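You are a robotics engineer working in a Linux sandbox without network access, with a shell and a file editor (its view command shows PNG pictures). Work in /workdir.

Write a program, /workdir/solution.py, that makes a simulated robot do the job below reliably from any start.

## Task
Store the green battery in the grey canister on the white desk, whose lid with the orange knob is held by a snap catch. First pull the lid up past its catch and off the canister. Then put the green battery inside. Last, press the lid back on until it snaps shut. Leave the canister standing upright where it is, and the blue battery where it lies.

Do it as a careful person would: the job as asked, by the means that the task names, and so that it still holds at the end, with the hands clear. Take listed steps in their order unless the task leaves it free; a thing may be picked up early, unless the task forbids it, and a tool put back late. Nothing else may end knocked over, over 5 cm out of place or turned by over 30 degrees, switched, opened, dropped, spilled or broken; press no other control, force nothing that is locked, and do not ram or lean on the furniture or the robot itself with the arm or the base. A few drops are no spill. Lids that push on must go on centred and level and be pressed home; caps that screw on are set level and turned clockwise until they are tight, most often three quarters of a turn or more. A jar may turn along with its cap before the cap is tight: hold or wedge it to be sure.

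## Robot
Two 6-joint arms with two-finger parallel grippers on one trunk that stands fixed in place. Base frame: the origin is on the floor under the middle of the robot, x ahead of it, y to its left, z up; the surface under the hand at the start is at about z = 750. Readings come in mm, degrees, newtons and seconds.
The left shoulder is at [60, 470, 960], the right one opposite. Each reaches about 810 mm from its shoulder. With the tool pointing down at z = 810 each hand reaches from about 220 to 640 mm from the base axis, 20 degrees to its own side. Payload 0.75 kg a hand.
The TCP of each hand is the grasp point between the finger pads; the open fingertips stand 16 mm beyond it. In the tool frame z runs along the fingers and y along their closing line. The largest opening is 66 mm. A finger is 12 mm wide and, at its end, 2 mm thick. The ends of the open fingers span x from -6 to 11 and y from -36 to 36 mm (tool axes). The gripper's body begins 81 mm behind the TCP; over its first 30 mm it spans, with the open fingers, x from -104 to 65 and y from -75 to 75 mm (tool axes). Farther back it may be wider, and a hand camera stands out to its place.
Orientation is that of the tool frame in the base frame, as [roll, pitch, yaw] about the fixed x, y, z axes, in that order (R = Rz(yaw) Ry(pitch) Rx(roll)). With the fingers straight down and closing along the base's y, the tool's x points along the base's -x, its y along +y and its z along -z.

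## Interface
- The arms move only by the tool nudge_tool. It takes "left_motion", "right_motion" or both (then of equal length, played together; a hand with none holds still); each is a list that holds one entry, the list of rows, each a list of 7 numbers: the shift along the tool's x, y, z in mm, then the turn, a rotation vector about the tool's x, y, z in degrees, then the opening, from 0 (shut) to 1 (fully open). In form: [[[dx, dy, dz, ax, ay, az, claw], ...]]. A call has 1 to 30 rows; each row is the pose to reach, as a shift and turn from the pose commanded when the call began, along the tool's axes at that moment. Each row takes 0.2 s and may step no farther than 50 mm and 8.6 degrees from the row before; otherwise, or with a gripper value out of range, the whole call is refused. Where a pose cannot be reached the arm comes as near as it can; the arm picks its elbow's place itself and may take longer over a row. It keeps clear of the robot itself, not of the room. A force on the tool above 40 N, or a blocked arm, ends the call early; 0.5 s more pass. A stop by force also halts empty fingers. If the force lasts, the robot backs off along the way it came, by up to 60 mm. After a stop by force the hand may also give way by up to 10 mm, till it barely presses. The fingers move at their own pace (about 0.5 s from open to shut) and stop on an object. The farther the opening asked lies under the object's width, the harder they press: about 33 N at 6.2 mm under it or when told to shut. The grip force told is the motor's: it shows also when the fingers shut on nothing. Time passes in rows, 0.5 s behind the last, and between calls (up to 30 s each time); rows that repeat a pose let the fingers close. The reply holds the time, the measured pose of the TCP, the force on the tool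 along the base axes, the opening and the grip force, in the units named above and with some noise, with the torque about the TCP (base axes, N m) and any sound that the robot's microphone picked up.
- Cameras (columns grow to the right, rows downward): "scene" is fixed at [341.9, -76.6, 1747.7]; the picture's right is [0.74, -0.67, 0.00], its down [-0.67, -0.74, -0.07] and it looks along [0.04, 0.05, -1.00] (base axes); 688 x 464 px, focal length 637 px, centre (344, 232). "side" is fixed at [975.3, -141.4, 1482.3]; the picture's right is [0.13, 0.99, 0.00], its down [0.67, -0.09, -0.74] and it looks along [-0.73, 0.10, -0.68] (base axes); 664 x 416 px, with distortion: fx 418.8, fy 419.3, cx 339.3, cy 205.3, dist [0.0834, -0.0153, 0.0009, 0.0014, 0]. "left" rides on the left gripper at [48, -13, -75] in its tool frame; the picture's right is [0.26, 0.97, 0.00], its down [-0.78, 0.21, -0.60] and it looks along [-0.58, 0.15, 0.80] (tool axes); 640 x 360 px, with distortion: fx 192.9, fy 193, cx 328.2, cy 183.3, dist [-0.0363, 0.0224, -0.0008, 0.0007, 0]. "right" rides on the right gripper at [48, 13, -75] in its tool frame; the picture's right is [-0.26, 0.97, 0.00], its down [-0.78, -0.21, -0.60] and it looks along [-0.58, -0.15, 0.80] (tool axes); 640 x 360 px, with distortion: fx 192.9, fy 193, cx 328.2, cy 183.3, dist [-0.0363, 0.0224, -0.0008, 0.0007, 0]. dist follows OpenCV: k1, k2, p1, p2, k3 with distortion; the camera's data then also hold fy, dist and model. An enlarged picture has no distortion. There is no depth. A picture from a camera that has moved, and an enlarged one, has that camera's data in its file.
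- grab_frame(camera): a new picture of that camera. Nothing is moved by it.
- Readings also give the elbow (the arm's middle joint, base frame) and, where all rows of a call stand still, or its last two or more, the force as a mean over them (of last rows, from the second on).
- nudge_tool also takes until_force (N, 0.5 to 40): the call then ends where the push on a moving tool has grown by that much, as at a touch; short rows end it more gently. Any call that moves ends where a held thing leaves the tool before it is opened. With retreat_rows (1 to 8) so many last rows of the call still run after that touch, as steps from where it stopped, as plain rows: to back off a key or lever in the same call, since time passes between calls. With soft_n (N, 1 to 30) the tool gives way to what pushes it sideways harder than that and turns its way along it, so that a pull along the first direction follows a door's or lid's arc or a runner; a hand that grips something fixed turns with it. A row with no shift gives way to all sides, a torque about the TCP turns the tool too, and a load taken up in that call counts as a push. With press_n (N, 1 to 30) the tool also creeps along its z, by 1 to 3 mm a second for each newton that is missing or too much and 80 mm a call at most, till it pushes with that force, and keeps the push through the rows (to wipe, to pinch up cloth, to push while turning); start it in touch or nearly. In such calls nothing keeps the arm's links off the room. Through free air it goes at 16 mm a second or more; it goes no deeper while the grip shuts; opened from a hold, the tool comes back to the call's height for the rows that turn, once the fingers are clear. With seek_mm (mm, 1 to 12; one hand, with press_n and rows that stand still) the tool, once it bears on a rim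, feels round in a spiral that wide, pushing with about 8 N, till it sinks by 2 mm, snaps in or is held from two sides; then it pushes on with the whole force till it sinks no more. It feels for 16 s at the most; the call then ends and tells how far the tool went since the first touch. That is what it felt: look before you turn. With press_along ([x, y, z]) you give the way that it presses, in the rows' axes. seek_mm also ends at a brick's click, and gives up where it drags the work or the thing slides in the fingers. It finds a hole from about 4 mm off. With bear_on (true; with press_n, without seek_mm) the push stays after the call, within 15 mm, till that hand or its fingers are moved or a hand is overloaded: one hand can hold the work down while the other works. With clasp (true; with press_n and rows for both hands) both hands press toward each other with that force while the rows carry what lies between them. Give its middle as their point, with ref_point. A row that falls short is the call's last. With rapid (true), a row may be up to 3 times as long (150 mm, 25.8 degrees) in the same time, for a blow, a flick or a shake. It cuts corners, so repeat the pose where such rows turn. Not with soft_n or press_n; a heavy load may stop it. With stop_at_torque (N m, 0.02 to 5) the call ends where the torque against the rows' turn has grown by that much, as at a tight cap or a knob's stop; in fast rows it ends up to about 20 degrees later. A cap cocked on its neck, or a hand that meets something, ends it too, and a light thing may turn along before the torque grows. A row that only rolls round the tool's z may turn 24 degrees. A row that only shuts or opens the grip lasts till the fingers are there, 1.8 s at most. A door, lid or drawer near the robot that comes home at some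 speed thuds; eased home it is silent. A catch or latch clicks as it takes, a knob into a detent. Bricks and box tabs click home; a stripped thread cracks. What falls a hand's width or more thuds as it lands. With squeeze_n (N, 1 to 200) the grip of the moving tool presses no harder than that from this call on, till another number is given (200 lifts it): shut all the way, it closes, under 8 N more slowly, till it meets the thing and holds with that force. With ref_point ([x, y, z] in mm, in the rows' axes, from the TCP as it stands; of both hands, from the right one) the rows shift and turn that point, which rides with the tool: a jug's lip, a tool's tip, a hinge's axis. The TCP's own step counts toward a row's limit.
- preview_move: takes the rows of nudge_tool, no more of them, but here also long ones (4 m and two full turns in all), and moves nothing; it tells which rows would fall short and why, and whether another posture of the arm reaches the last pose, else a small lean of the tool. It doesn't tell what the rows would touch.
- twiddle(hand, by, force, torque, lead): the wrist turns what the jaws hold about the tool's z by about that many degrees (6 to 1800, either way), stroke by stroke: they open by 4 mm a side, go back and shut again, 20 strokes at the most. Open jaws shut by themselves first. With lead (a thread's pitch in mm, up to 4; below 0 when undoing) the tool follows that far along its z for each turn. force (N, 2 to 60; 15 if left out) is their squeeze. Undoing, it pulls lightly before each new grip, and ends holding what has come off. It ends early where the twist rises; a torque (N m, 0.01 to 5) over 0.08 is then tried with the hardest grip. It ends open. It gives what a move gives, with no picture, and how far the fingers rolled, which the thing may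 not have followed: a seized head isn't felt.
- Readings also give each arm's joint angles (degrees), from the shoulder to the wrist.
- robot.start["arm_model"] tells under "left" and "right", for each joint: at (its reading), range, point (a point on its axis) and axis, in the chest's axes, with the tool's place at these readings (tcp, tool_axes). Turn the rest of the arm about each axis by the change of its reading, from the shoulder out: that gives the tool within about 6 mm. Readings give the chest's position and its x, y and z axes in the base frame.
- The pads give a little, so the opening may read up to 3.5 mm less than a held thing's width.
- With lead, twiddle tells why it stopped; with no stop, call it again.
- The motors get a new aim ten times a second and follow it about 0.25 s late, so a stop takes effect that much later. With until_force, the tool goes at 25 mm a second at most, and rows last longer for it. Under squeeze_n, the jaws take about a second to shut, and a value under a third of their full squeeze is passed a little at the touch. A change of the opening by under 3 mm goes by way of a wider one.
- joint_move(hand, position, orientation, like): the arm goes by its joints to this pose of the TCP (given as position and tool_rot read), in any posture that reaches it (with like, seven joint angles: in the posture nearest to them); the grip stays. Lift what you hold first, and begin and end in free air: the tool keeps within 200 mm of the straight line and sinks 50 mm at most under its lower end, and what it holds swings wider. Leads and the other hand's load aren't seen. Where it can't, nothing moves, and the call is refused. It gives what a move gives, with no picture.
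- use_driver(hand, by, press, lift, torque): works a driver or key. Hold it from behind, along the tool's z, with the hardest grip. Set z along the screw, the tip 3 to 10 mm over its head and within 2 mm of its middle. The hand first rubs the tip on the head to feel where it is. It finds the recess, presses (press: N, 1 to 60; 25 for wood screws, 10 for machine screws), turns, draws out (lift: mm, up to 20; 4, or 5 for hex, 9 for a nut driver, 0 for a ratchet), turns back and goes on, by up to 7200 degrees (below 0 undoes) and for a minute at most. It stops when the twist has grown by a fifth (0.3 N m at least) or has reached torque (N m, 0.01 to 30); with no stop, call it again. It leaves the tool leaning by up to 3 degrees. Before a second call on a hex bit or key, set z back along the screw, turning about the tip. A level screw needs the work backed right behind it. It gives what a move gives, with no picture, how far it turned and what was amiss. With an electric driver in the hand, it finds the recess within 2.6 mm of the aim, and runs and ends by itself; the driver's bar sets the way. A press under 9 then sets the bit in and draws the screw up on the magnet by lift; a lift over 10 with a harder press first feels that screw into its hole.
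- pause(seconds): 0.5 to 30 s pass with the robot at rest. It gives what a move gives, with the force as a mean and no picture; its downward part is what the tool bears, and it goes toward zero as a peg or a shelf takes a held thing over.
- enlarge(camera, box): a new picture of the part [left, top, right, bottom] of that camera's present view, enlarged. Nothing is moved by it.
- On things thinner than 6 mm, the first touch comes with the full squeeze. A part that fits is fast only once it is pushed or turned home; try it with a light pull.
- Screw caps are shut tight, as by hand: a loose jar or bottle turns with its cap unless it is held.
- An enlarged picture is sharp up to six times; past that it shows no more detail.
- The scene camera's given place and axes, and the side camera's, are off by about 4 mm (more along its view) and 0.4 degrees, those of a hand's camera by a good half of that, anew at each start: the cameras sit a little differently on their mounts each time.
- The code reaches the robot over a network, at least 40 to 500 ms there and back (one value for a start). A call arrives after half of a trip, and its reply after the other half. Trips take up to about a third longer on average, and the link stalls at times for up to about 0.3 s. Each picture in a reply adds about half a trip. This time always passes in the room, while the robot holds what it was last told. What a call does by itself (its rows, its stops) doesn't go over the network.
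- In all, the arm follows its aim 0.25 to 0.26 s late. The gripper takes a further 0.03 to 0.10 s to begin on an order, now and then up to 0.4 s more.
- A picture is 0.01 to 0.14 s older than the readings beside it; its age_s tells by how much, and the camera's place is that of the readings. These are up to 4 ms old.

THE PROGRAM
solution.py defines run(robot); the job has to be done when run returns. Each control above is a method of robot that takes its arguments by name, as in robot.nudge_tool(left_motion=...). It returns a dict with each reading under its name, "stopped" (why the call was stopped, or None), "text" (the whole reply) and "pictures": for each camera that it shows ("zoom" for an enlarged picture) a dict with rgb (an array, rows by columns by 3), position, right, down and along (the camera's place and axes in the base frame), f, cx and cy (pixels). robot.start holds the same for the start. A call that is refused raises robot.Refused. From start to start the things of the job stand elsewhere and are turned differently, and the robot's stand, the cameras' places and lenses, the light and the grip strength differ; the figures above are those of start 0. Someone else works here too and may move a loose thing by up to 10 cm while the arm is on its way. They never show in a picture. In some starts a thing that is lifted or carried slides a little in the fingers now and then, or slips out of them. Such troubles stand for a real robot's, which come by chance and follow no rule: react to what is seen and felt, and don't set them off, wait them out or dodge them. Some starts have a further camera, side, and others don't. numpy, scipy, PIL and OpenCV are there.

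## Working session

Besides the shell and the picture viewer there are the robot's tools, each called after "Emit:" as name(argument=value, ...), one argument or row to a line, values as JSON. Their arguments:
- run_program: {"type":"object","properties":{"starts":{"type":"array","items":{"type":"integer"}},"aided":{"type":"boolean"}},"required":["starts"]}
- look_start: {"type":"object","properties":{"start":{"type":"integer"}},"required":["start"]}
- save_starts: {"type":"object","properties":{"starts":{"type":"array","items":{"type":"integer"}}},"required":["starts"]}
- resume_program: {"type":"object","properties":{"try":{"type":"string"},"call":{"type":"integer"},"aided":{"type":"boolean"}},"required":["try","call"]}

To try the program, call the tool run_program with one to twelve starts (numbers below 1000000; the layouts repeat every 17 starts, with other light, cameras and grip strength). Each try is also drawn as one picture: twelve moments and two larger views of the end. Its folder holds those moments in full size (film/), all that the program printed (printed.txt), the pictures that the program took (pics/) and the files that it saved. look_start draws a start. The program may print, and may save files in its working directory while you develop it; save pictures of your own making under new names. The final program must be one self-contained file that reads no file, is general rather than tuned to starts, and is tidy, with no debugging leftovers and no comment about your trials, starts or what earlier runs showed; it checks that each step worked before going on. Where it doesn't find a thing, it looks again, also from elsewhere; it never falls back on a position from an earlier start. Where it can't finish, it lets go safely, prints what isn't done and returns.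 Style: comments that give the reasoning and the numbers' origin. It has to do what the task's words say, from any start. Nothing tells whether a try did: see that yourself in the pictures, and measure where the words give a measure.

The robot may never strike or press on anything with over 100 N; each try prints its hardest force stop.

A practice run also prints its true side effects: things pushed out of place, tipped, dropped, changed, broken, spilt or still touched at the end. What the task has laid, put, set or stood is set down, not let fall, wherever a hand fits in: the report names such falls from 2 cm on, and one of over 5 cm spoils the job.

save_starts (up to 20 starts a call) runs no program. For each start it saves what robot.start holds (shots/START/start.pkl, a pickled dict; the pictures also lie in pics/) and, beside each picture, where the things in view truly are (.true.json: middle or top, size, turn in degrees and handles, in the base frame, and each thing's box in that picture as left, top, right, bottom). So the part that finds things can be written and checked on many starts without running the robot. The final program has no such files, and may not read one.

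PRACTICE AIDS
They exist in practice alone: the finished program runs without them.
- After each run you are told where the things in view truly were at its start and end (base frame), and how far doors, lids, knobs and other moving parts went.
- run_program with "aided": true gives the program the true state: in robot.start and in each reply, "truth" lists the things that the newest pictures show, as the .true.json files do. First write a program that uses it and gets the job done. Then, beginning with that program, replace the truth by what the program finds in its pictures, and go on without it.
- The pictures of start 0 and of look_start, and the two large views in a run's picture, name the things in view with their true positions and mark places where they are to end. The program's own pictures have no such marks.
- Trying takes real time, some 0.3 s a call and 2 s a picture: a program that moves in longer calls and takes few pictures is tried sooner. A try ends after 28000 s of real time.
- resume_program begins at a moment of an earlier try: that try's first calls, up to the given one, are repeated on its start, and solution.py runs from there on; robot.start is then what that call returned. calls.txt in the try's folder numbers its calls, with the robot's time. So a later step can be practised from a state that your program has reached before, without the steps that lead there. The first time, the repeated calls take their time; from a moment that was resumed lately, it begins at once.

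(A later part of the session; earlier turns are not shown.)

```bash
cd /workdir && cat src/4_job.py; cat dev/wrap.py; cat dev/build.sh dev/ed.py
```

```text
# ---------------------------------------------------------------- the job

NEAR = 35.0       # cameras and arms differ by less; a thing found farther off has been moved


def need(found, what):
    if found is None:
        raise Trouble(f"the hand camera does not show {what}")
    return found


def lid_hull(lid, margin):
    return lid.apply(lathe([(LID_RADIUS + margin, 0), (LID_RADIUS + margin, 18)], 32))


class Job:
    """The steps of the job.  Each starts with empty hands and a fresh look, so each can be begun again."""

    def __init__(self, robot):
        self.robot = robot
        self.sounds = []
        self.arms = [Arm(robot, side, self.sounds) for side in ("left", "right")]
        self.cameras = [Camera(robot, name) for name in ("scene", "side") if name in robot.start["pictures"]]
        self.room = Room(self.arms)
        self.lid_arm = self.spot = None   # which arm lays the lid aside, and where
        self.grip = None                  # the grip on the battery
        for arm in self.arms:
            arm.resync()

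    # Getting about and finding things

    def travel(self, arm, goal):
        if arm.slack(goal) < 1:
            raise Trouble(f"the {arm.side} arm does not reach {np.round(goal.p)}")
        self.park(self.room.other(arm))
        arm.sweep(self.room.way(arm, arm.solve(goal)))

    def park(self, *arms):
        for arm in arms:
            if np.abs(arm.aim - arm.rest).max() > 3:
                arm.claw = 1.0
                arm.sweep(self.room.way(arm, arm.rest))

    def lookouts(self):
        """Bring each hand's camera to places 330 mm over the desk: near and far, inward and ahead."""
        for arm in self.arms:
            self.park(self.room.other(arm))
            for base, pitch in ((55, 97), (55, 65), (15, 65), (15, 97)):
                arm.claw = 1.0
                arm.sweep(self.room.way(arm, arm.signs * [base, 0.0, 85, 0, pitch, 0]))
                yield arm

    def search(self, what, finder):
        for eye in itertools.chain(self.cameras, self.lookouts()):
            found = finder(eye)
            if found:
                return found
        raise Trouble(f"no camera shows {what}")

    def spot_lid(self, eye):
        """Only its size in an enlarged picture tells whether the lid is on the canister or on the desk."""
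        heights = [RIM_Z - SKIRT] if self.room.can is None else [RIM_Z - SKIRT, DESK_Z]
        views = (eye.look(lid_hull(guess, 30)) for guess in find_knobs(eye.look(), heights))
        return next(filter(None, (find_lid(view, heights, 5.0, 5.0) for view in views)), None)

    def spot_rim(self, eye):
        rim = Pose(self.room.can)
        for span in (130, 20):                        # things get moved by up to 100 mm
            near = at_height(rim.p, RIM_Z)
            view = eye.look(near + lathe([(RIM_RADIUS + span, 0)], 16))
            view.hide(lid_hull(self.room.lid, 6))     # it is as round as the rim
            rim = find_rim(view, near, span, 3.0)
            if not rim:
                break
        return rim

    def spot_cell(self, eye):
        """The green battery if it shows on the desk; notes the blue one too."""
        room, view = self.room, eye.look()
        room.blue = find_cell(view, "blue", room.can) or room.blue
        cell = find_cell(view, "green", room.green.p if room.green else room.can)
        return cell if cell and CAN_RADIUS < length((cell.p - room.can)[:2]) < 600 else None

    def survey(self):
        """Park the arms and find the lid and the canister anew; tell whether the lid lies on it."""
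        room = self.room
        self.park(*self.arms)
        lid = self.search("the lid", self.spot_lid).p
        covered = lid[2] > DESK_Z + CAN_HEIGHT / 2
        room.lid = Pose(at_height(lid, RIM_Z - SKIRT if covered else DESK_Z))     # a far camera misjudges heights
        room.can = at_height(lid if covered else self.search("the canister", self.spot_rim).p, RIM_Z)
        return covered

    def see_lid(self, arm, guess, shift, tilt):
        view = arm.look(lid_hull(guess, 3 * shift))
        lid = best_fit(view, lid_outline, [guess], shift, tilt) or find_lid(view, [guess.p[2]], 5.0, 8.0)
        return need(lid, "the lid")

    def see_rim(self, arm, span, tilt):
        view = arm.look(self.room.can + lathe([(RIM_RADIUS + span, 0)], 16))
        if arm.cargo == "lid":
            view.hide(lid_hull(arm.pose @ arm.held, 2))
        return need(find_rim(view, self.room.can, span, tilt), "the canister's rim")

    def see_cell(self, arm, margin, tilt):
        view = arm.look(ball(self.room.green.p, CELL_LENGTH / 2 + margin))
        cell = need(fit_cell(view, self.room.green, tilt), "the green battery")
        return arm.level(cell, unit(at_height(cell.axis, 0)))

    def measure_rim(self, arm, over):
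        """Go to the pose `over(rim)` and measure from there where the rim is and how the hand is tilted."""
        room = self.room
        for _ in range(3):
            expected = room.can
            self.travel(arm, over(expected))
            room.can = need(self.spot_rim(arm), "the canister's rim").p
            room.can = arm.level(self.see_rim(arm, 12, 4.0), UP).p
            if length(room.can - expected) < NEAR:
                arm.slide(over(room.can))
                room.can = arm.level(self.see_rim(arm, 8, 2.0), UP).p
                return
        raise Trouble("the canister does not stay in one place")

    # The lid

    def take_lid(self, arm, lean):
        def over(height):
            return knob_grip(arm, room.lid.p + UP * height, lean)

        room = self.room
        for _ in range(3):
            expected = room.lid.p
            self.travel(arm, over(50))
            arm.calibrate()
            room.lid = arm.level(need(self.spot_lid(arm), "the lid"), UP)
            if length(room.lid.p - expected) < NEAR:
                break
        else:
            raise Trouble("the lid does not stay in one place")
        arm.claw = 44 / OPEN
        arm.slide(over(20))
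        room.lid = arm.level(self.see_lid(arm, room.lid, 3.0, 2.0), UP)
        arm.slide(over(0), 5)
        arm.settle(over(0), KNOB_GRIP, (1.0, 1.2), 4)
        arm.take("lid", room.lid, (15, 24))
        room.lid = None
        self.check_held_lid(arm)

    def check_held_lid(self, arm):
        """The knob may have slid or turned in the fingers."""
        lid = self.see_lid(arm, arm.pose @ arm.held, 3.0, 4.0)
        arm.held = arm.pose.inverse() @ lid
        return lid

    def beside_rim(self, arm):
        """The held lid hides the rim; 45 mm to the side that has more desk under it, a third of it shows."""
        room = self.room
        side = unit(np.cross(UP, room.can - arm.shoulder))
        side = max(side, -side, key=lambda way: sum(room.desk.room_at(room.can + way * far) for far in (90, 130, 170)))
        return carrying_lid(arm, room.can + side * 45 + UP * 28)

    def check_canister(self, arm):
        if length(self.see_rim(arm, 16, 0.001).p - self.room.can) > 8:    # the hand's twist accounts for 5 mm
            raise Trouble("the canister has moved")

    def lay_lid_aside(self, arm):
        self.travel(arm, carrying_lid(arm, self.spot + UP * 35))
        self.check_held_lid(arm)
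        self.room.lid = arm.set_down(carrying_lid(arm, self.spot), 44)
        arm.slide(arm.pose.shifted(UP * 45))

    def pull_lid(self, arm):
        self.take_lid(arm, lid_lean(arm, [self.room.can, self.spot]))
        self.room.can = arm.pose.apply(arm.held.p) + UP * SKIRT
        arm.slide(arm.pose.shifted(UP * 45), 3)       # straight up, so that the canister is not tipped
        self.check_held_lid(arm)
        arm.slide(self.beside_rim(arm))
        self.check_canister(arm)                      # it has stayed behind, open
        self.lay_lid_aside(arm)

    def take_lid_off(self):
        room = self.room
        if self.survey():
            room.green = self.search("the green battery", self.spot_cell)
            self.park(*self.arms)
            room.desk = Desk(self.cameras[0].look(), [room.can, room.green.p])
            self.lid_arm, self.spot = room.lid_spot()
            self.pull_lid(self.lid_arm)

    def seat_lid(self, arm, offset):
        """Lower the lid onto the rim, that far off its measured middle; tell whether it went on."""
        def at(height):
            return carrying_lid(arm, self.room.can + offset + UP * height)

        arm.slide(at(14), 5)
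        self.check_held_lid(arm)
        arm.slide(at(5), 3)
        arm.settle(at(5), arm.held.p, (0.6, 2.0), 6)
        for depth in (5, 10, 14, 17):
            arm.slide(at(-depth), 3)
            if self.latched:
                break
        lid = self.check_held_lid(arm)
        # With one side of its edge on the rim it would tilt by 7 degrees and stay 7 mm up.
        if self.latched or (self.room.can[2] - lid.p[2] > SKIRT - 4 and angle_between(lid.axis, UP) < 4):
            self.room.can = at_height(lid.p, self.room.can[2])
            return True
        arm.slide(arm.pose.shifted(UP * 20), 4)
        return False

    def press_lid(self, arm):
        """Press the seated lid home; tell whether the catch has taken.

        The lightest pull on the knob undoes the catch, so the fingers let go
        first and press with their tips on either side of it.  The joints give
        by about a millimetre a newton: the last step presses with some 20 N.
        """
        seated = carrying_lid(arm, self.room.can - UP * SKIRT)
        arm.release(32)
        for depth in range(6, 27, 4):
            arm.slide(seated.shifted(-UP * depth), 3)
            if depth >= 10 and self.latched:
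                break
        arm.slide(seated.shifted(UP * 40), 5)
        return self.latched

    @property
    def latched(self):
        """The catch snaps as it takes and pops as it gives."""
        sounds = " ".join(self.sounds)
        return sounds.rfind("snap") > sounds.rfind("pop")

    def put_lid_on(self):
        room = self.room
        if self.survey():                             # after a slip or a miss: begin again from the desk
            if self.latched:
                return
            self.pull_lid(self.lid_arm)
        self.spot = at_height(room.lid.p, DESK_Z)
        lean, _, arm = min((lid_lean(arm, [self.spot, room.can]), arm.side, arm) for arm in self.arms)
        self.lid_arm = arm
        # The hand's errors change with its posture, so the rim is measured from the one that will place the lid.
        self.measure_rim(arm, lambda rim: knob_grip(arm, rim + UP * 10, lean))
        skew = arm.skew
        self.take_lid(arm, lean)
        arm.slide(arm.pose.shifted(UP * 40), 5)
        arm.skew = skew
        self.travel(arm, self.beside_rim(arm))
        self.check_held_lid(arm)
        self.check_canister(arm)
        if not any(self.seat_lid(arm, offset) for offset in [np.zeros(3), *lathe([(2.5, 0)], 5)]):
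            raise Trouble("the lid does not go on")
        if not self.press_lid(arm):
            raise Trouble("the catch does not snap")
        room.lid = self.see_lid(arm, Pose(room.can - UP * SKIRT), 4.0, 2.0)

    # The battery

    def take_cell(self):
        room, self.grip = self.room, None
        for _ in range(5):
            expected, planned = room.green.p, self.choose_grip()
            arm = planned.arm
            self.travel(arm, planned.at(expected + UP * 40))
            arm.calibrate()
            room.green = need(find_cell(arm.look(), "green", expected), "the green battery")
            room.green = self.see_cell(arm, 20, 6.0)
            grip = self.choose_grip()
            if grip.arm is arm and length(room.green.p - expected) < NEAR and length(turn_vector(grip.R @ planned.R.T)) < 25:
                break
        else:
            raise Trouble("the green battery does not stay in one place")
        arm.claw = 28 / OPEN
        arm.slide(grip.at(room.green.p + UP * 18), 6)
        arm.settle(grip.at(room.green.p + UP * 18), grip.middle, (2, 3), 2)
        room.green = self.see_cell(arm, 8, 2.0)
        arm.slide(grip.at(room.green.p), 5)
        arm.settle(grip.at(room.green.p), grip.middle, (1.5, 0.8), 3)
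        arm.take("battery", room.green, (10.5, 17))
        arm.slide(grip.at(room.green.p + UP * 40), 6)
        return arm

    def choose_grip(self):
        self.grip = cheapest([self.room.cell_grip(self.room.green, self.grip)], "the green battery lies out of reach")
        return self.grip

    def lay_cell_down(self, arm):
        goal = self.room.cell_spot(self.grip)
        self.travel(arm, goal.shifted(UP * 40))
        self.room.green = arm.set_down(goal, 28)
        arm.slide(goal.shifted(UP * 40))

    def over_canister(self, arm):
        """Get over the mouth, high enough for a battery that hangs straight down."""
        self.measure_rim(arm, lambda rim: plunge(arm, rim, -75))

    def cell_inside(self, arm):
        view = arm.look(self.room.can + lathe([(RIM_RADIUS + 10, 0)], 16))
        patches = find_patches(view, "green", FLOOR_Z, (12, 56), (4, 24))
        return any(length((place - self.room.can)[:2]) < RIM_RADIUS for place, _ in patches)

    def lower_cell_in(self, arm):
        room = self.room
        widest = np.array([0.0, 0.0, -50.0])          # of the fingers, which leave the mouth 5 mm all round
        self.over_canister(arm)
        arm.slide(plunge(arm, room.can, -10))
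        room.can = self.see_rim(arm, 10, 0.001).p
        arm.slide(plunge(arm, room.can, 20), 6)
        arm.settle(plunge(arm, room.can, 20), widest, (1.0, 2), 3)
        arm.slide(plunge(arm, room.can, DEEPEST), 5)
        arm.settle(plunge(arm, room.can, DEEPEST), widest, (1.5, 1.5), 2)
        if arm.pose.p[2] > plunge(arm, room.can, DEEPEST).p[2] + 6:
            raise Trouble("the fingers do not get down into the canister")
        arm.release(18)                               # any wider and they would touch the wall
        self.withdraw(arm)

    def store_cell(self):
        room = self.room
        for relays in range(3):
            if self.survey():
                raise Trouble("the lid lies on the canister again")
            loose = next(filter(None, map(self.spot_cell, self.cameras)), None)
            if not loose:                             # it may have slipped out over the canister
                arm = min(self.arms, key=lambda arm: length(room.can - arm.shoulder))
                self.over_canister(arm)
                if self.cell_inside(arm):
                    return
            room.green = loose or self.search("the green battery", self.spot_cell)
            arm = self.take_cell()
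            if room.fall(self.grip) < LONGEST_FALL or relays == 2:
                break
            self.lay_cell_down(arm)
        self.lower_cell_in(arm)
        if not self.cell_inside(arm):
            raise Trouble("the green battery does not show in the canister")

    # After trouble

    def withdraw(self, arm):
        """Draw the hand straight up out of the canister, or off what it is over."""
        can = self.room.can
        if can is not None and length((arm.pose.p - can)[:2]) < CAN_RADIUS and arm.pose.p[2] < can[2] + TIP_Z:
            middle = at_height(arm.pose.p - arm.pose.axis * (can[2] - arm.pose.p[2]), can[2])
            arm.slide(plunge(arm, middle, 10), 6)
            arm.slide(plunge(arm, middle, -70), 12)
        elif arm.pose.p[2] < RIM_Z + 90:
            raised = [arm.pose.shifted(UP * height) for height in (45, 30, 15, 0)]
            arm.slide(next((pose for pose in raised if arm.slack(pose) > 2), arm.pose), 5)

    def free_hands(self):
        """Set down what is held, and get the fingers clear of everything."""
        for arm in self.arms:
            if not arm.cargo and not arm.claw and arm.opening > 3:    # shut on something, but amiss
                arm.grip(min(arm.opening + 10, OPEN))
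            self.withdraw(arm)
            if arm.cargo == "lid":
                self.lay_lid_aside(arm)
            elif arm.cargo:
                self.lay_cell_down(arm)


def run(robot):
    job = Job(robot)
    steps = [(job.take_lid_off, "the lid is not off the canister"),
             (job.store_cell, "the green battery is not in the canister"),
             (job.put_lid_on, "the lid is not snapped back on"),
             (lambda: job.park(*job.arms), "the hands are not parked")]

    def attempt(step, times, troubled=False):
        for _ in range(times):
            try:
                if troubled:
                    job.free_hands()
                step()
                return True
            except (Trouble, robot.Refused) as trouble:
                print(f"Trouble: {trouble}.")
                troubled = True
        return False

    for done, (step, _) in enumerate(steps):
        if not attempt(step, 6):
            attempt(steps[-1][0], 3, troubled=True)
            print("Not done: " + "; ".join(words for _, words in steps[done:max(done + 1, 3)]) + ".")
            return
    print("Done: the green battery is in the canister and the lid has snapped shut.")
# ======== development wrapper
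import pickle as _pk, os as _os
np.set_printoptions(suppress=True,precision=1,linewidth=170)
import builtins as _bi
_OUT=open('trace.txt','w')
def print(*a,**k):
    _bi.print(*a,file=_OUT,flush=True); t=' '.join(map(str,a))
    if t.startswith(('Trouble','Done','Not done')) or 'REFUSED' in t: _bi.print('#%d'%_LOG['n'],t[:200])
    elif "'heard'" in t: _bi.print(t.split()[0],t[t.index("'heard'")+9:][:40],end='; ')
_LOG={'fits':[],'moves':[],'n':0,'truth':None,'t':0}
class _Spy:
    def __init__(s,r): s._r=r; s.start=r.start; s.Refused=r.Refused; _LOG['truth']=r.start.get('truth')
    def __getattr__(s,name):
        def call(**kw):
            _LOG['n']+=1
            try: r=getattr(s._r,name)(**kw)
            except s.Refused as e:
                print('#%d REFUSED'%_LOG['n'],name,e); raise
            if r.get('truth') and r.get('pictures'): _LOG['truth']=r['truth']
            _LOG['t']=r.get('time',_LOG['t'])
            odd={k:v for k,v in r.items() if v and not k.startswith(('left_','right_','chest')) and 'joints allow' not in k and k not in('text','pictures','time','truth','taken','stops so far') and not k.startswith('stopped in')}
            if odd: print('#%d'%_LOG['n'],name,odd)
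            return r
        return call
def _truth():
    return ' | '.join('%s %s t%s y%s'%(o['name'][:3],[int(v) for v in o['centre']],o['tilt'],int(o['yaw'])) for o in (_LOG['truth'] or []) if o['name'][:3] in('can','lid','aa ') and not(o['name'][:2]=='aa' and o['yaw']==-45))
_fit=fit_outline
def fit_outline(view,outline,guess,shift,tilt):
    pose,share=_fit(view,outline,guess,shift,tilt)
    tr=_truth(); print('#%d t%.0f fit %s p'%(_LOG['n'],_LOG['t'],outline.__name__[:-8]),pose.p,'d',pose.p-guess.p,'axis',np.degrees(pose.axis),'share %.2f'%share,tr if tr!=_LOG.get('tr') else ''); _LOG['tr']=tr
    im=np.ascontiguousarray(view.rgb[...,::-1]).astype(np.uint8)
    _LOG['fits'].append(dict(n=_LOG['n'],name=outline.__name__,png=cv2.imencode('.png',im)[1],hid=cv2.imencode('.png',view.hidden)[1],cam=(view.pose.p,view.pose.R),focal=view.focal,centre=view.centre,dist=view.dist,guess=(guess.p,guess.R),pose=(pose.p,pose.R),shift=shift,tilt=tilt,share=share,truth=_LOG['truth']))
    px=view.project(pose.apply(np.concatenate(outline(view,pose))))
    for p,ok in zip(px,view.shows(px)): cv2.circle(im,tuple(np.round((np.clip(p,-99,9999)-.5)*8).astype(int).tolist()),8,(0,0,255) if ok else(255,0,0),-1,cv2.LINE_AA,3)
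    cv2.imwrite('fit_%03d_%02d_%s.jpg'%(_LOG['n'],len(_LOG['fits']),outline.__name__[:3]),im)
    return pose,share
_send=Arm.send
def _send2(s,commands,*a,**k):
    try: return _send(s,commands,*a,**k)
    finally:
        qc=min(s.postures(s.command),key=lambda q:length(q-s.joints))
        _LOG['moves'].append(dict(n=_LOG['n'],t=_LOG['t'],side=s.side,qc=qc,qm=s.joints,aim=s.aim,lead=s.lead.copy(),trim=s.trim.copy(),F=s.force,w=s.opening,p=s.reading.p,pa=s.links(s.aim)[2].p,rows=len(commands)))
Arm.send=_send2
_settle=Arm.settle
def _settle2(s,goal,point,*a,**k):
    n=_LOG['n']; e0=s.pose.apply(point)-goal.apply(point); ok=_settle(s,goal,point,*a,**k)
    print('#%d settle'%_LOG['n'],ok,'rounds',_LOG['n']-n,e0,'->',s.pose.apply(point)-goal.apply(point),turn_vector(s.pose.R@goal.R.T),'q',s.joints.round())
    return ok
Arm.settle=_settle2
_grip=Arm.grip
def _grip2(s,*a,**k):
    _grip(s,*a,**k); print('#%d grip'%_LOG['n'],s.side,a,'->',s.opening)
Arm.grip=_grip2
def _trace(cls,name,show=None):
    fn=getattr(cls,name)
    def w(s,*a,**k):
        if not show: print('#%d t%.0f >> %s'%(_LOG['n'],_LOG['t'],name),*[getattr(x,'side',x) for x in a if isinstance(x,(Arm,str,np.ndarray))])
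        r=fn(s,*a,**k)
        if show: print('#%d t%.0f << %s'%(_LOG['n'],_LOG['t'],name),*show(s,r))
        return r
    setattr(cls,name,w)
for _n in 'take_lid_off store_cell put_lid_on take_lid lay_lid_aside lay_cell_down lower_cell_in free_hands'.split(): _trace(Job,_n)
_trace(Job,'choose_grip',lambda s,g:(g.arm.side,round(g.yaw),g.lean,g.roll,'fall',round(s.room.fall(g)),s.room.green.p,g.arm.solve(g.at(s.room.green.p)).round()))
_trace(Job,'seat_lid',lambda s,r:(r,s.room.can))
_trace(Job,'press_lid',lambda s,r:(r,))
_trace(Job,'cell_inside',lambda s,r:(r,))
_trace(Arm,'level',lambda s,r:(r.p,'skew',turn_vector(s.skew)))
_trace(Arm,'set_down',lambda s,r:(r.p,))
_run=run
def run(robot):
    try: _run(_Spy(robot))
    finally: _pk.dump(_LOG,open('log.pkl','wb'))
#!/bin/bash
cd /workdir; if [ "$1" = final ]; then cat src/[0-9]*.py > solution.py; else cat src/[0-9]*.py "$@" dev/wrap.py > solution.py; fi; python3 -m py_compile solution.py && python3 -m pyflakes solution.py 2>/dev/null; wc -l solution.py
def sub(f,a,b):
    f='/workdir/'+f; s=open(f).read(); assert s.count(a)==1,(f,a,s.count(a)); open(f,'w').write(s.replace(a,b))
def between(f,a,b,new):
    f='/workdir/'+f; s=open(f).read(); assert s.count(a)==1,(a,s.count(a)); i=s.index(a); j=s.index(b,i+1) if b else len(s); open(f,'w').write(s[:i]+new+s[j:])
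```

```bash
cd /workdir/runs; for s in 0 2; do echo "=== $s"; sed -n '/>> put_lid_on/,$p' 012_start$s/trace.txt | cut -c1-260 | head -90; done
```

```text
=== 0
#75 t110 >> put_lid_on
#78 t116 fit lid p [ 419.  -232.6  867.8] d [  2.6 -12.   -5.9] axis [-5.4 16.2 54.7] share 0.32 can [398, -74, 817] t0 y-72 | aa  [387, -82, 761] t48 y-131 | lid [427, -243, 772] t0 y-81
#78 t116 fit lid p [ 428.  -242.1  747. ] d [ 0.5 -0.3 -3. ] axis [-0.4 -0.2 57.3] share 0.89 
#79 t116 fit rim p [398.  -74.3 871.6] d [  1.5   0.3 -13.4] axis [ 2.3  0.2 57.3] share 1.00 
#80 t116 fit rim p [398.1 -74.2 873. ] d [  4.    0.1 -12. ] axis [ 2.3 -1.5 57.2] share 0.99 
#82 t124 fit rim p [394.9 -73.  887.1] d [-0.1  0.2  2.1] axis [ 0.7  0.5 57.3] share 0.99 
#83 t124 fit rim p [394.9 -73.  887.2] d [-0.  -0.   2.2] axis [ 0.4  0.3 57.3] share 0.99 
#84 t124 fit rim p [394.8 -73.1 887.2] d [-0.1 -0.1  0. ] axis [ 0.5  0.4 57.3] share 1.00 
#84 t124 << level [395.3 -72.7 887.1] skew [ 5.5  1.7 -1.5]
#86 t127 fit rim p [395.4 -72.5 887.2] d [0.2 0.2 0. ] axis [-0.  -0.1 57.3] share 1.00 
#86 t127 << level [395.4 -72.6 887.2] skew [ 5.6  1.8 -1.4]
#86 t127 >> take_lid right
#88 t132 fit fingers p [0.6 2.1 2.6] d [0.6 2.1 2.6] axis [ 0.  -0.  57.3] share 0.68 
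#90 t132 fit lid p [ 426.9 -243.7  753.2] d [-1.  -1.4  3.2] axis [ 0.9  2.2 57.2] share 0.93 
#90 t132 << level [ 428.3 -240.3  753.1] skew [ 4.2 -0.1 -1.5]
#92 t135 fit lid p [ 427.4 -240.9  752.5] d [-0.9 -0.6 -0.6] axis [-0.   0.2 57.3] share 0.92 
#92 t135 << level [ 427.4 -240.7  752.5] skew [ 4.  -0.1 -1.5]
#94 settle True rounds 1 [1.5 0.1 0.2] -> [ 0.2  0.8 -1.1] [0.1 0.1 0.1] q [30. 31. 99.  5. 51. -4.]
#95 grip right (0,) -> 18.5
#96 t139 fit lid p [ 426.  -240.7  752.8] d [-1.4  0.   0.4] axis [-0.2 -0.4 57.4] share 0.97 can [398, -74, 817] t0 y-72 | aa  [387, -82, 761] t48 y-131 | lid [426, -242, 772] t0 y-81
#99 t147 fit lid p [ 429.9 -102.1  914.5] d [-0.5  0.6 -0.3] axis [ 0.1 -0.1 57.4] share 0.98 can [398, -74, 817] t0 y-72 | aa  [387, -82, 761] t48 y-131 | lid [433, -103, 932] t1 y-71
#100 t147 fit rim p [395.5 -72.1 885.4] d [ 0.1  0.5 -1.8] axis [ 0.  -0.  57.3] share 0.95 
#102 t150 fit lid p [395.5 -73.6 898. ] d [ 0.3  0.1 -0.2] axis [ 1.  -0.3 57.4] share 0.91 can [398, -74, 817] t0 y-72 | aa  [387, -82, 761] t48 y-131 | lid [398, -75, 915] t1 y-66
#109 settle True rounds 6 [ 0.5 -0.5 -1.3] -> [ 0.5 -0.3 -1. ] [-0.1  0.2 -0. ] q [48. 36. 61.  5. 82. -1.]
#114 t163 fit lid p [394.5 -72.9 884.2] d [-3.5 -3.1 -0.1] axis [ 4.7  4.3 57.2] share 0.86 can [397, -74, 818] t0 y-72 | aa  [387, -82, 762] t48 y-131 | lid [399, -72, 902] t5 y-66
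#115 t166 << seat_lid False [395.4 -72.6 887.2]
#117 t167 fit lid p [398.7 -73.3 901.3] d [-0.1  0.  -0.4] axis [-0.1  0.5 57.6] share 0.83 can [397, -75, 817] t0 y-73 | aa  [386, -83, 761] t48 y-131 | lid [401, -73, 919] t1 y-65
#121 settle True rounds 3 [0.3 1.1 2.9] -> [-0.2 -0.4 -0.5] [-0.2  0.2  0.2] q [48. 30. 71.  4. 71. -1.]
#126 t177 fit lid p [398.4 -70.3 889.4] d [-1.1 -0.7 -0.1] axis [ 1.5 -0.2 57.6] share 0.76 can [397, -73, 818] t0 y-73 | aa  [386, -81, 761] t48 y-131 | lid [401, -70, 907] t0 y-65
#127 t180 << seat_lid False [395.4 -72.6 887.2]
#129 t181 fit lid p [396.4 -70.9 898.9] d [-0.   0.1 -0.2] axis [ 0.7  0.8 57.7] share 0.84 can [397, -73, 817] t0 y-73 | aa  [386, -81, 761] t48 y-131 | lid [399, -70, 916] t2 y-65
#131 settle True rounds 1 [0.4 0.8 0.3] -> [-0.4 -0.1 -1.2] [-0.4  0.3  0.1] q [49. 29. 73.  3. 67. -1.]
#136 t189 fit lid p [395.9 -69.2 888.3] d [-2.  -1.7  0. ] axis [ 1.3  1.3 57.8] share 0.72 can [397, -73, 817] t0 y-73 | aa  [386, -81, 761] t48 y-131 | lid [398, -67, 906] t2 y-65
#137 t192 << seat_lid False [395.4 -72.6 887.2]
#139 t193 fit lid p [391.7 -72.6 898.2] d [-0.4 -0.6 -0.6] axis [ 0.6  1.  57.9] share 0.77 can [397, -73, 817] t0 y-73 | aa  [386, -81, 761] t48 y-131 | lid [393, -71, 916] t2 y-65
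#146 settle False rounds 6 [-1.9 -0.5 -1.8] -> [ 0.5  0.4 -0.5] [ 0.1 -0.  -0.1] q [49. 26. 79.  3. 61. -1.]
#151 t205 fit lid p [394.8 -69.9 887.3] d [-1.  -1.  -0.1] axis [ 0.7  1.1 58. ] share 0.71 can [398, -73, 817] t0 y-73 | aa  [387, -81, 761] t48 y-131 | lid [396, -67, 905] t3 y-65
#152 t208 << seat_lid False [395.4 -72.6 887.2]
#154 t209 fit lid p [391.7 -73.9 898.8] d [-0.2  0.1  0. ] axis [ 0.4  0.  58. ] share 0.74 can [398, -72, 817] t0 y-73 | aa  [387, -81, 761] t48 y-131 | lid [393, -71, 916] t2 y-65
#160 settle True rounds 5 [0.8 0.6 0.4] -> [-0.1  0.1  0.2] [-0.2  0.4  0.3] q [49. 24. 82.  3. 58. -1.]
#165 t221 fit lid p [396.4 -69.8 888.6] d [-0.4 -0.1  0. ] axis [-1.  -0.7 58.1] share 0.75 can [400, -71, 817] t0 y-73 | aa  [389, -79, 761] t48 y-132 | lid [396, -67, 906] t3 y-64
#166 t224 << seat_lid False [395.4 -72.6 887.2]
#168 t225 fit lid p [395.4 -72.9 905.6] d [-0.4  0.  -0.2] axis [ 0.3 -0.7 58.2] share 0.72 can [400, -71, 817] t0 y-74 | aa  [389, -79, 761] t48 y-132 | lid [396, -71, 923] t3 y-65
#171 settle True rounds 2 [0.5 1.7 3. ] -> [ 0.1  0.  -0.7] [-0.3 -0.  -0. ] q [49. 24. 82.  2. 57. -0.]
#176 t234 fit lid p [400.6 -71.5 885.2] d [0.5 0.7 0.2] axis [-2.8 -2.3 58.1] share 0.73 can [402, -69, 818] t1 y-73 | aa  [410, -95, 762] t156 y-132 | lid [399, -69, 903] t6 y-64
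#177 t237 << seat_lid False [395.4 -72.6 887.2]
Trouble: the lid does not go on.
#177 t237 >> free_hands
#178 t239 >> lay_lid_aside right
#180 t244 fit lid p [ 424.8 -243.   782.6] d [-0.1  0.6 -0.3] axis [ 0.5 -0.7 58.3] share 0.73 can [398, -71, 817] t0 y-72 | aa  [406, -95, 761] t146 y-131 | lid [424, -237, 802] t2 y-81
#183 settle True rounds 2 [-1.7 -1.7 -1.5] -> [1.6 0.6 0.5] [-0.2 -0.1  0. ] q [ 32.  23. 111.   1.  31.   0.]
#188 grip right (44,) -> 44.0
#188 t254 << set_down [ 430.8 -239.6  755.6]
#189 t256 >> put_lid_on
#192 t260 fit lid p [ 415.4 -215.8  864.7] d [  5.9 -10.5  -9. ] axis [-7.3 11.6 55.6] share 0.36 can [398, -71, 817] t0 y-72 | aa  [406, -95, 761] t146 y-131 | lid [419, -225, 772] t0 y-78
#192 t260 fit lid p [ 420.  -224.6  746.8] d [ 0.5 -0.3 -3.2] axis [-0.4 -0.2 57.3] share 0.94 
#193 t260 fit rim p [398.4 -70.9 870.4] d [  1.    0.7 -14.6] axis [ 1.2  0.6 57.3] share 1.00 
#194 t260 fit rim p [398.3 -71.  872.6] d [  3.9  -0.1 -12.4] axis [ 1.6 -2.2 57.2] share 1.00 
#196 t269 fit rim p [395.7 -69.7 887.2] d [0.4 0.3 2.2] axis [ 0.6 -0.1 57.3] share 1.00 
#197 t269 fit rim p [395.7 -69.7 887.3] d [-1.  -0.   2.3] axis [ 0.2 -0.  57.3] share 0.99 
#198 t269 fit rim p [395.7 -69.7 887.2] d [ 0. -0. -0.] axis [ 0.1 -0.1 57.3] share 0.99 
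#198 t269 << level [395.8 -69.8 887.2] skew [ 5.7  1.8 -1.5]
#200 t271 fit rim p [395.9 -69.5 887.3] d [0.1 0.3 0.1] axis [-0.1  0.1 57.3] share 1.00 
#200 t271 << level [395.9 -69.4 887.3] skew [ 5.6  1.8 -1.5]
#200 t271 >> take_lid right
#202 t276 fit fingers p [0.6 2.1 2.8] d [0.6 2.1 2.8] axis [ 0.  -0.  57.3] share 0.68 
#204 t276 fit lid p [ 419.1 -225.6  753.5] d [-1.  -1.4  3.5] axis [ 0.7  2.1 57.3] share 0.92 
#204 t276 << level [ 420.2 -222.3  753.4] skew [ 4.2  0.  -1.5]
#206 t279 fit lid p [ 419.1 -222.9  752.9] d [-1.1 -0.6 -0.5] axis [ 0.1  0.1 57.3] share 0.91 
#206 t279 << level [ 419.2 -222.8  752.9] skew [ 4.2 -0.1 -1.5]
#208 settle True rounds 1 [0.8 0.8 0.5] -> [-0.9 -0.3 -1.2] [-0.   0.1  0.2] q [33. 31. 98.  5. 51. -4.]
#209 grip right (0,) -> 18.5
#210 t284 fit lid p [ 418.5 -223.3  753.2] d [-0.6 -0.5  0.4] axis [-0.4  0.2 57.4] share 0.99 can [398, -71, 817] t0 y-72 | aa  [406, -95, 761] t146 y-131 | lid [419, -225, 773] t1 y-78
#213 t292 fit lid p [429.6 -98.5 914.6] d [-0.1  0.2  0.1] axis [ 0.4  0.  57.4] share 0.99 can [398, -71, 817] t0 y-72 | aa  [406, -95, 761] t146 y-131 | lid [432, -99, 932] t1 y-71
#214 t292 fit rim p [396.2 -69.4 886.6] d [ 0.3 -0.1 -0.7] axis [ 0.  -0.  57.3] share 0.98 
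#216 t296 fit lid p [397.3 -69.3 899.2] d [-0.   0.2 -0.4] axis [ 0.7 -0.5 57.5] share 0.89 can [398, -71, 817] t0 y-72 | aa  [406, -95, 761] t146 y-131 | lid [400, -70, 917] t1 y-65
#217 settle True rounds 0 [ 0.5  0.  -1.3] -> [ 0.5  0.  -1.3] [-0.  -0.   0.1] q [48. 36. 61.  5. 82. -1.]
#222 t302 fit lid p [395.8 -69.  885.7] d [-2.9 -2.3  0.1] axis [ 3.7  2.8 57.4] share 0.87 can [398, -71, 818] t0 y-72 | aa  [406, -95, 761] t146 y-131 | lid [399, -69, 903] t4 y-65
#223 t306 << seat_lid False [395.9 -69.4 887.3]
#225 t307 fit lid p [397.5 -69.  897.8] d [-0.   0.3 -0.8] axis [ 0.6 -0.1 57.7] share 0.86 can [398, -71, 817] t0 y-72 | aa  [405, -95, 761] t146 y-131 | lid [400, -69, 915] t1 y-65
#226 settle True rounds 0 [ 0.4 -0.4  0.1] -> [ 0.4 -0.4  0.1] [-0.  -0.1  0.1] q [49. 31. 69.  4. 73. -1.]
#231 t314 fit lid p [399.5 -67.  889.7] d [-0.9 -0.3 -0.3] axis [ 0.5 -0.9 57.8] share 0.82 can [398, -70, 818] t0 y-72 | aa  [405, -95, 761] t146 y-131 | lid [401, -67, 908] t1 y-64
#232 t317 << seat_lid False [395.9 -69.4 887.3]
#234 t318 fit lid p [396.1 -66.8 897. ] d [ 0.3 -0.1 -0.5] axis [ 0.4  0.3 57.8] share 0.75 can [398, -70, 817] t0 y-72 | aa  [405, -95, 761] t146 y-131 | lid [398, -66, 915] t2 y-64
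#239 settle True rounds 4 [0.2 1.  0.7] -> [-0.1 -0.4 -0.8] [-0.2  0.2 -0.1] q [50. 31. 70.  2. 71. -0.]
#244 t328 fit lid p [398.7 -64.7 890.3] d [-0.9 -0.6 -0.1] axis [ 0.2 -1.3 57.9] share 0.82 can [398, -69, 817] t0 y-72 | aa  [406, -94, 761] t146 y-131 | lid [400, -64, 909] t2 y-64
#245 t332 << seat_lid False [395.9 -69.4 887.3]
#247 t333 fit lid p [395.  -68.9 899. ] d [ 0.4  0.2 -0.3] axis [ 0.4  0.6 58. ] share 0.77 can [398, -69, 817] t0 y-72 | aa  [406, -94, 761] t146 y-131 | lid [397, -67, 917] t3 y-64
#250 settle True rounds 2 [1.2 0.5 0.1] -> [-0.6 -0.1 -0.1] [-0.2  0.2 -0. ] q [50. 29. 73.  2. 68.  0.]
#255 t342 fit lid p [394.4 -66.2 887.1] d [-0.7 -1.1 -0.4] axis [ 0.5  1.  58.1] share 0.71 can [398, -69, 817] t0 y-72 | aa  [406, -94, 761] t146 y-131 | lid [396, -64, 906] t3 y-64
=== 2
#68 t115 >> put_lid_on
#71 t122 fit lid p [ 430.1 -179.   867.5] d [-9.2 -4.6 -6.2] axis [14.3  6.3 55.1] share 0.33 can [298, -7, 817] t0 y-35 | aa  [301, 0, 761] t7 y62 | lid [412, -179, 772] t0 y-59
#71 t122 fit lid p [ 414.9 -177.9  753.4] d [1.1 0.1 3.4] axis [-0.5 -0.1 57.3] share 0.99 
#72 t122 fit rim p [295.7  -2.7 868.4] d [ -5.4   2.8 -16.6] axis [-0.8 -0.8 57.3] share 1.00 
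#73 t122 fit rim p [298.1  -3.7 874.9] d [ -3.6   2.  -10.1] axis [-0.8 -0.8 57.3] share 1.00 
#75 t131 fit rim p [298.1  -5.6 881.6] d [ 1.1  0.1 -3.4] axis [ 0.1 -0.3 57.3] share 1.00 
#76 t131 fit rim p [298.1  -5.5 882.2] d [ 0.9  1.1 -2.8] axis [-0.1  0.1 57.3] share 1.00 
#77 t131 fit rim p [298.   -5.5 882.1] d [-0. -0. -0.] axis [-0.2 -0.1 57.3] share 1.00 
#77 t131 << level [297.8  -5.6 882.2] skew [-0.1 -0.5  0. ]
#79 t134 fit rim p [297.7  -5.4 882.2] d [-0.1  0.2  0. ] axis [ 0.1 -0.  57.3] share 1.00 
#79 t134 << level [297.8  -5.5 882.2] skew [ 0.  -0.5  0. ]
#79 t134 >> take_lid right
#81 t139 fit fingers p [ 0.8 -0.6  4. ] d [ 0.8 -0.6  4. ] axis [ 0.   0.  57.3] share 0.84 
#83 t139 fit lid p [ 413.2 -178.7  750.2] d [-0.2 -0.6  0.2] axis [ 1.1  1.1 57.3] share 0.91 
#83 t139 << level [ 415.  -176.9  750.1] skew [-0.1 -2.1  0. ]
#85 t143 fit lid p [ 414.1 -177.4  749.8] d [-0.9 -0.5 -0.3] axis [-0.5 -0.1 57.3] share 0.93 
#85 t143 << level [ 413.6 -177.5  749.9] skew [-0.4 -1.6  0. ]
#87 settle True rounds 1 [1.  0.6 0.8] -> [ 0.8  0.5 -1. ] [-0.1 -0.2 -0.1] q [40. 35. 92. -1. 53.  1.]
#88 grip right (0,) -> 18.5
#89 t148 fit lid p [ 412.6 -177.8  750.6] d [-1.  -0.4  0.7] axis [-0.4 -0.8 57.3] share 0.99 can [298, -7, 817] t0 y-35 | aa  [301, 0, 761] t7 y62 | lid [412, -179, 773] t0 y-59
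#92 t155 fit lid p [337.6 -25.3 912.4] d [0.6 0.8 0.7] axis [-0.5 -0.5 57.3] share 0.99 can [298, -7, 817] t0 y-35 | aa  [301, 0, 761] t7 y62 | lid [338, -26, 934] t1 y-40
#93 t155 fit rim p [296.8  -3.5 878.8] d [-2.   1.  -3.4] axis [ 0.   0.  57.3] share 0.98 
#95 t159 fit lid p [298.8  -3.5 896. ] d [ 0.6  1.1 -0.4] axis [ 0.  -0.1 57.3] share 0.99 can [298, -7, 817] t0 y-35 | aa  [301, 0, 761] t7 y62 | lid [300, -4, 918] t0 y-35
#97 settle True rounds 1 [0.4 1.4 1.2] -> [-0.   0.4 -1.6] [0. 0. 0.] q [63. 37. 60.  0. 83. -0.]
#102 t168 fit lid p [298.2  -4.4 882. ] d [-1.1 -2.2  0.1] axis [ 2.2  3.  57.1] share 0.92 can [298, -7, 817] t0 y-35 | aa  [301, 1, 761] t7 y62 | lid [300, -4, 904] t3 y-35
#103 t171 << seat_lid False [297.8  -5.5 882.2]
#105 t172 fit lid p [300.8  -5.8 891.8] d [ 0.2  0.1 -0.4] axis [ 0.4  0.3 57.2] share 0.87 can [297, -7, 817] t0 y-35 | aa  [301, 0, 761] t7 y62 | lid [302, -6, 914] t0 y-35
#112 settle False rounds 6 [ 0.9  0.2 -0.1] -> [ 1.1 -1.1 -0.5] [-0.5  0.1  0.1] q [63. 33. 66. -1. 76.  0.]
#117 t186 fit lid p [302.3  -3.8 884.5] d [-0.1  0.2  0.2] axis [ 0.  -0.7 57.2] share 0.78 can [298, -5, 817] t0 y-35 | aa  [301, 2, 761] t7 y62 | lid [303, -5, 907] t0 y-35
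#118 t189 << seat_lid False [297.8  -5.5 882.2]
#120 t190 fit lid p [299.5  -4.  898.4] d [ 0.4  0.3 -0. ] axis [-0.2  0.2 57.2] share 0.85 can [298, -5, 817] t0 y-35 | aa  [301, 2, 761] t8 y62 | lid [300, -4, 920] t1 y-35
#125 settle True rounds 4 [-0.6 -0.6  2.3] -> [ 0.3 -0.1  1.1] [-0.4  0.   0.1] q [63. 33. 66. -1. 76.  1.]
#130 t202 fit lid p [301.4   1.6 884.3] d [-0.2 -0.2  0.2] axis [-0.5 -2.2 57.2] share 0.75 can [298, -4, 817] t0 y-35 | aa  [301, 3, 761] t8 y62 | lid [302, 1, 907] t0 y-34
#131 t205 << seat_lid False [297.8  -5.5 882.2]
#133 t206 fit lid p [297.1  -1.7 900.4] d [ 0.1  0.1 -0.3] axis [-0.   0.6 57.2] share 0.84 can [298, -4, 817] t0 y-35 | aa  [301, 3, 761] t8 y62 | lid [298, -2, 922] t2 y-34
#140 settle True rounds 6 [0.6 2.6 3. ] -> [-0.2  0.1 -1.3] [-0.2  0.3  0.1] q [64. 33. 68. -1. 74.  1.]
#145 t220 fit lid p [298.1  -1.7 881.6] d [ 0.3 -0.9  0.1] axis [-1.   1.1 57.1] share 0.82 can [299, -4, 818] t0 y-36 | aa  [302, 3, 761] t7 y62 | lid [299, -2, 904] t3 y-35
#146 t223 << seat_lid False [297.8  -5.5 882.2]
#148 t225 fit lid p [296.6  -6.3 894.7] d [0.1 0.2 0.2] axis [ 0.6  0.1 57.1] share 0.81 can [299, -4, 817] t0 y-36 | aa  [302, 3, 761] t7 y62 | lid [298, -7, 917] t2 y-35
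#150 settle True rounds 1 [1.2 0.  1.4] -> [0.4 0.4 1.4] [-0.1 -0.1  0. ] q [63. 31. 71. -1. 71.  1.]
#155 t233 fit lid p [298.5  -2.4 872.3] d [2.  2.3 0.2] axis [-2.6 -4.7 56.9] share 0.81 can [299, -4, 818] t0 y-37 | aa  [331, -12, 762] t116 y64 | lid [298, -4, 895] t3 y-36
#156 t236 << seat_lid False [297.8  -5.5 882.2]
#158 t237 fit lid p [296.   -8.6 895.8] d [ 0.1 -0.2  0.1] axis [ 0.5  0.2 57.2] share 0.80 can [297, -6, 817] t0 y-37 | aa  [328, -14, 761] t116 y64 | lid [298, -8, 918] t3 y-36
#160 settle True rounds 1 [-1.4  0.9  2.2] -> [ 0.1 -0.1  0.5] [-0.  -0.   0.2] q [63. 35. 64. -1. 79.  0.]
#165 t245 fit lid p [300.3  -2.8 883.9] d [-0.5  1.7  0.6] axis [ 0.2 -3.6 57.1] share 0.83 can [298, -2, 818] t0 y-36 | aa  [329, -11, 761] t118 y65 | lid [302, -4, 906] t1 y-36
#166 t249 << seat_lid False [297.8  -5.5 882.2]
Trouble: the lid does not go on.
#166 t249 >> free_hands
#167 t251 >> lay_lid_aside right
#169 t256 fit lid p [ 416.8 -177.8  784.5] d [ 0.9 -0.2 -0.2] axis [-1.  -0.7 57.2] share 0.84 can [298, -3, 817] t0 y-36 | aa  [329, -12, 761] t118 y65 | lid [417, -178, 806] t3 y-60
#170 settle True rounds 0 [-1.6 -0.9 -0.7] -> [-1.6 -0.9 -0.7] [ 0.1  0.2 -0.2] q [41. 33. 91. -3. 56.  3.]
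#176 grip right (44,) -> 43.7
#176 t265 << set_down [ 417.3 -175.7  751.9]
#177 t267 >> put_lid_on
#180 t273 fit lid p [ 431.3 -169.8  868.8] d [-9.  -3.6 -4.9] axis [12.4  3.1 55.8] share 0.31 can [298, -3, 817] t0 y-36 | aa  [329, -12, 761] t118 y65 | lid [414, -170, 772] t0 y-60
#180 t273 fit lid p [ 415.9 -168.4  753.1] d [1.1 0.2 3.1] axis [-0.5 -0.1 57.3] share 0.98 
#181 t273 fit rim p [296.5   0.6 869. ] d [ -5.3   3.1 -16. ] axis [-1.  -0.8 57.3] share 1.00 
#182 t273 fit rim p [298.6  -0.3 874.8] d [ -3.9   2.1 -10.2] axis [-0.7 -0.9 57.3] share 1.00 
#184 t283 fit rim p [298.4  -2.4 881.6] d [ 0.8  0.9 -3.4] axis [ 0.2 -0.  57.3] share 1.00 
#185 t283 fit rim p [298.3  -2.4 882.1] d [ 0.9  1.  -2.9] axis [-0.1  0.1 57.3] share 1.00 
#186 t283 fit rim p [298.3  -2.4 882.1] d [ 0.  0. -0.] axis [-0.1  0.  57.3] share 1.00 
#186 t283 << level [298.2  -2.4 882.1] skew [-0.1 -0.5  0. ]
#188 t286 fit rim p [298.   -2.2 882.3] d [-0.2  0.1  0.2] axis [ 0.2 -0.1 57.3] share 1.00 
#188 t286 << level [298.2  -2.3 882.3] skew [ 0.1 -0.5  0. ]
#188 t286 >> take_lid right
#190 t291 fit fingers p [ 0.6 -0.7  4.4] d [ 0.6 -0.7  4.4] axis [ 0.   0.  57.3] share 0.83 
#192 t291 fit lid p [ 414.2 -169.3  750.2] d [-0.  -0.6  0.2] axis [ 1.   1.1 57.3] share 0.91 
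#192 t291 << level [ 416.  -167.5  750.1] skew [-0.1 -2.   0. ]
#194 t294 fit lid p [ 415.3 -167.9  750. ] d [-0.7 -0.4 -0.1] axis [-0.3 -0.  57.3] share 0.90 
#194 t294 << level [ 414.9 -167.9  750. ] skew [-0.3 -1.8  0. ]
#196 settle True rounds 1 [1.4 1.3 1.2] -> [ 0.2 -0.6 -0.7] [-0.1 -0.   0.1] q [40. 36. 90. -0. 54.  0.]
#197 grip right (0,) -> 18.9
#198 t299 fit lid p [ 414.4 -168.6  750.6] d [-0.5 -0.7  0.6] axis [ 0.2 -1.3 57.3] share 1.00 can [298, -3, 817] t0 y-36 | aa  [329, -12, 761] t118 y65 | lid [414, -170, 772] t1 y-60
#201 t306 fit lid p [338.6 -21.8 913.2] d [0.3 0.2 0.7] axis [-0.5 -0.3 57.3] share 0.99 can [298, -3, 817] t0 y-36 | aa  [329, -12, 761] t118 y65 | lid [339, -22, 935] t1 y-42
#202 t306 fit rim p [298.   -0.9 880. ] d [-1.2  0.3 -2.3] axis [ 0.   0.  57.3] share 0.98 
#204 t311 fit lid p [298.2  -1.3 896.3] d [-0.1  0.7 -0. ] axis [-0.  -0.2 57.3] share 0.98 can [298, -3, 817] t0 y-36 | aa  [329, -12, 761] t118 y65 | lid [299, -2, 918] t1 y-37
#207 settle True rounds 2 [-0.2  0.7  1.5] -> [-0.3  0.1 -1.2] [-0.   0.   0.3] q [63. 37. 60. -1. 83.  0.]
#210 nudge_tool {'heard': 'snap'}
#211 t319 fit lid p [298.2  -2.  870.7] d [ 0.  -0.1  0.3] axis [ 0.9  1.  57.3] share 0.94 can [299, -3, 817] t0 y-36 | aa  [330, -11, 761] t118 y65 | lid [299, -2, 893] t1 y-37
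#211 t319 << seat_lid True [298.2  -2.  882.3]
#212 grip right (32,) -> 32.6
#215 t327 << press_lid True
#216 t327 fit lid p [298.5  -1.9 871.5] d [0.3 0.1 0.5] axis [ 0.2  1.1 57.3] share 0.93 can [299, -2, 817] t0 y-36 | aa  [330, -11, 761] t118 y65 | lid [299, -2, 893] t0 y-37
Done: the green battery is in the canister and the lid has snapped shut.
```

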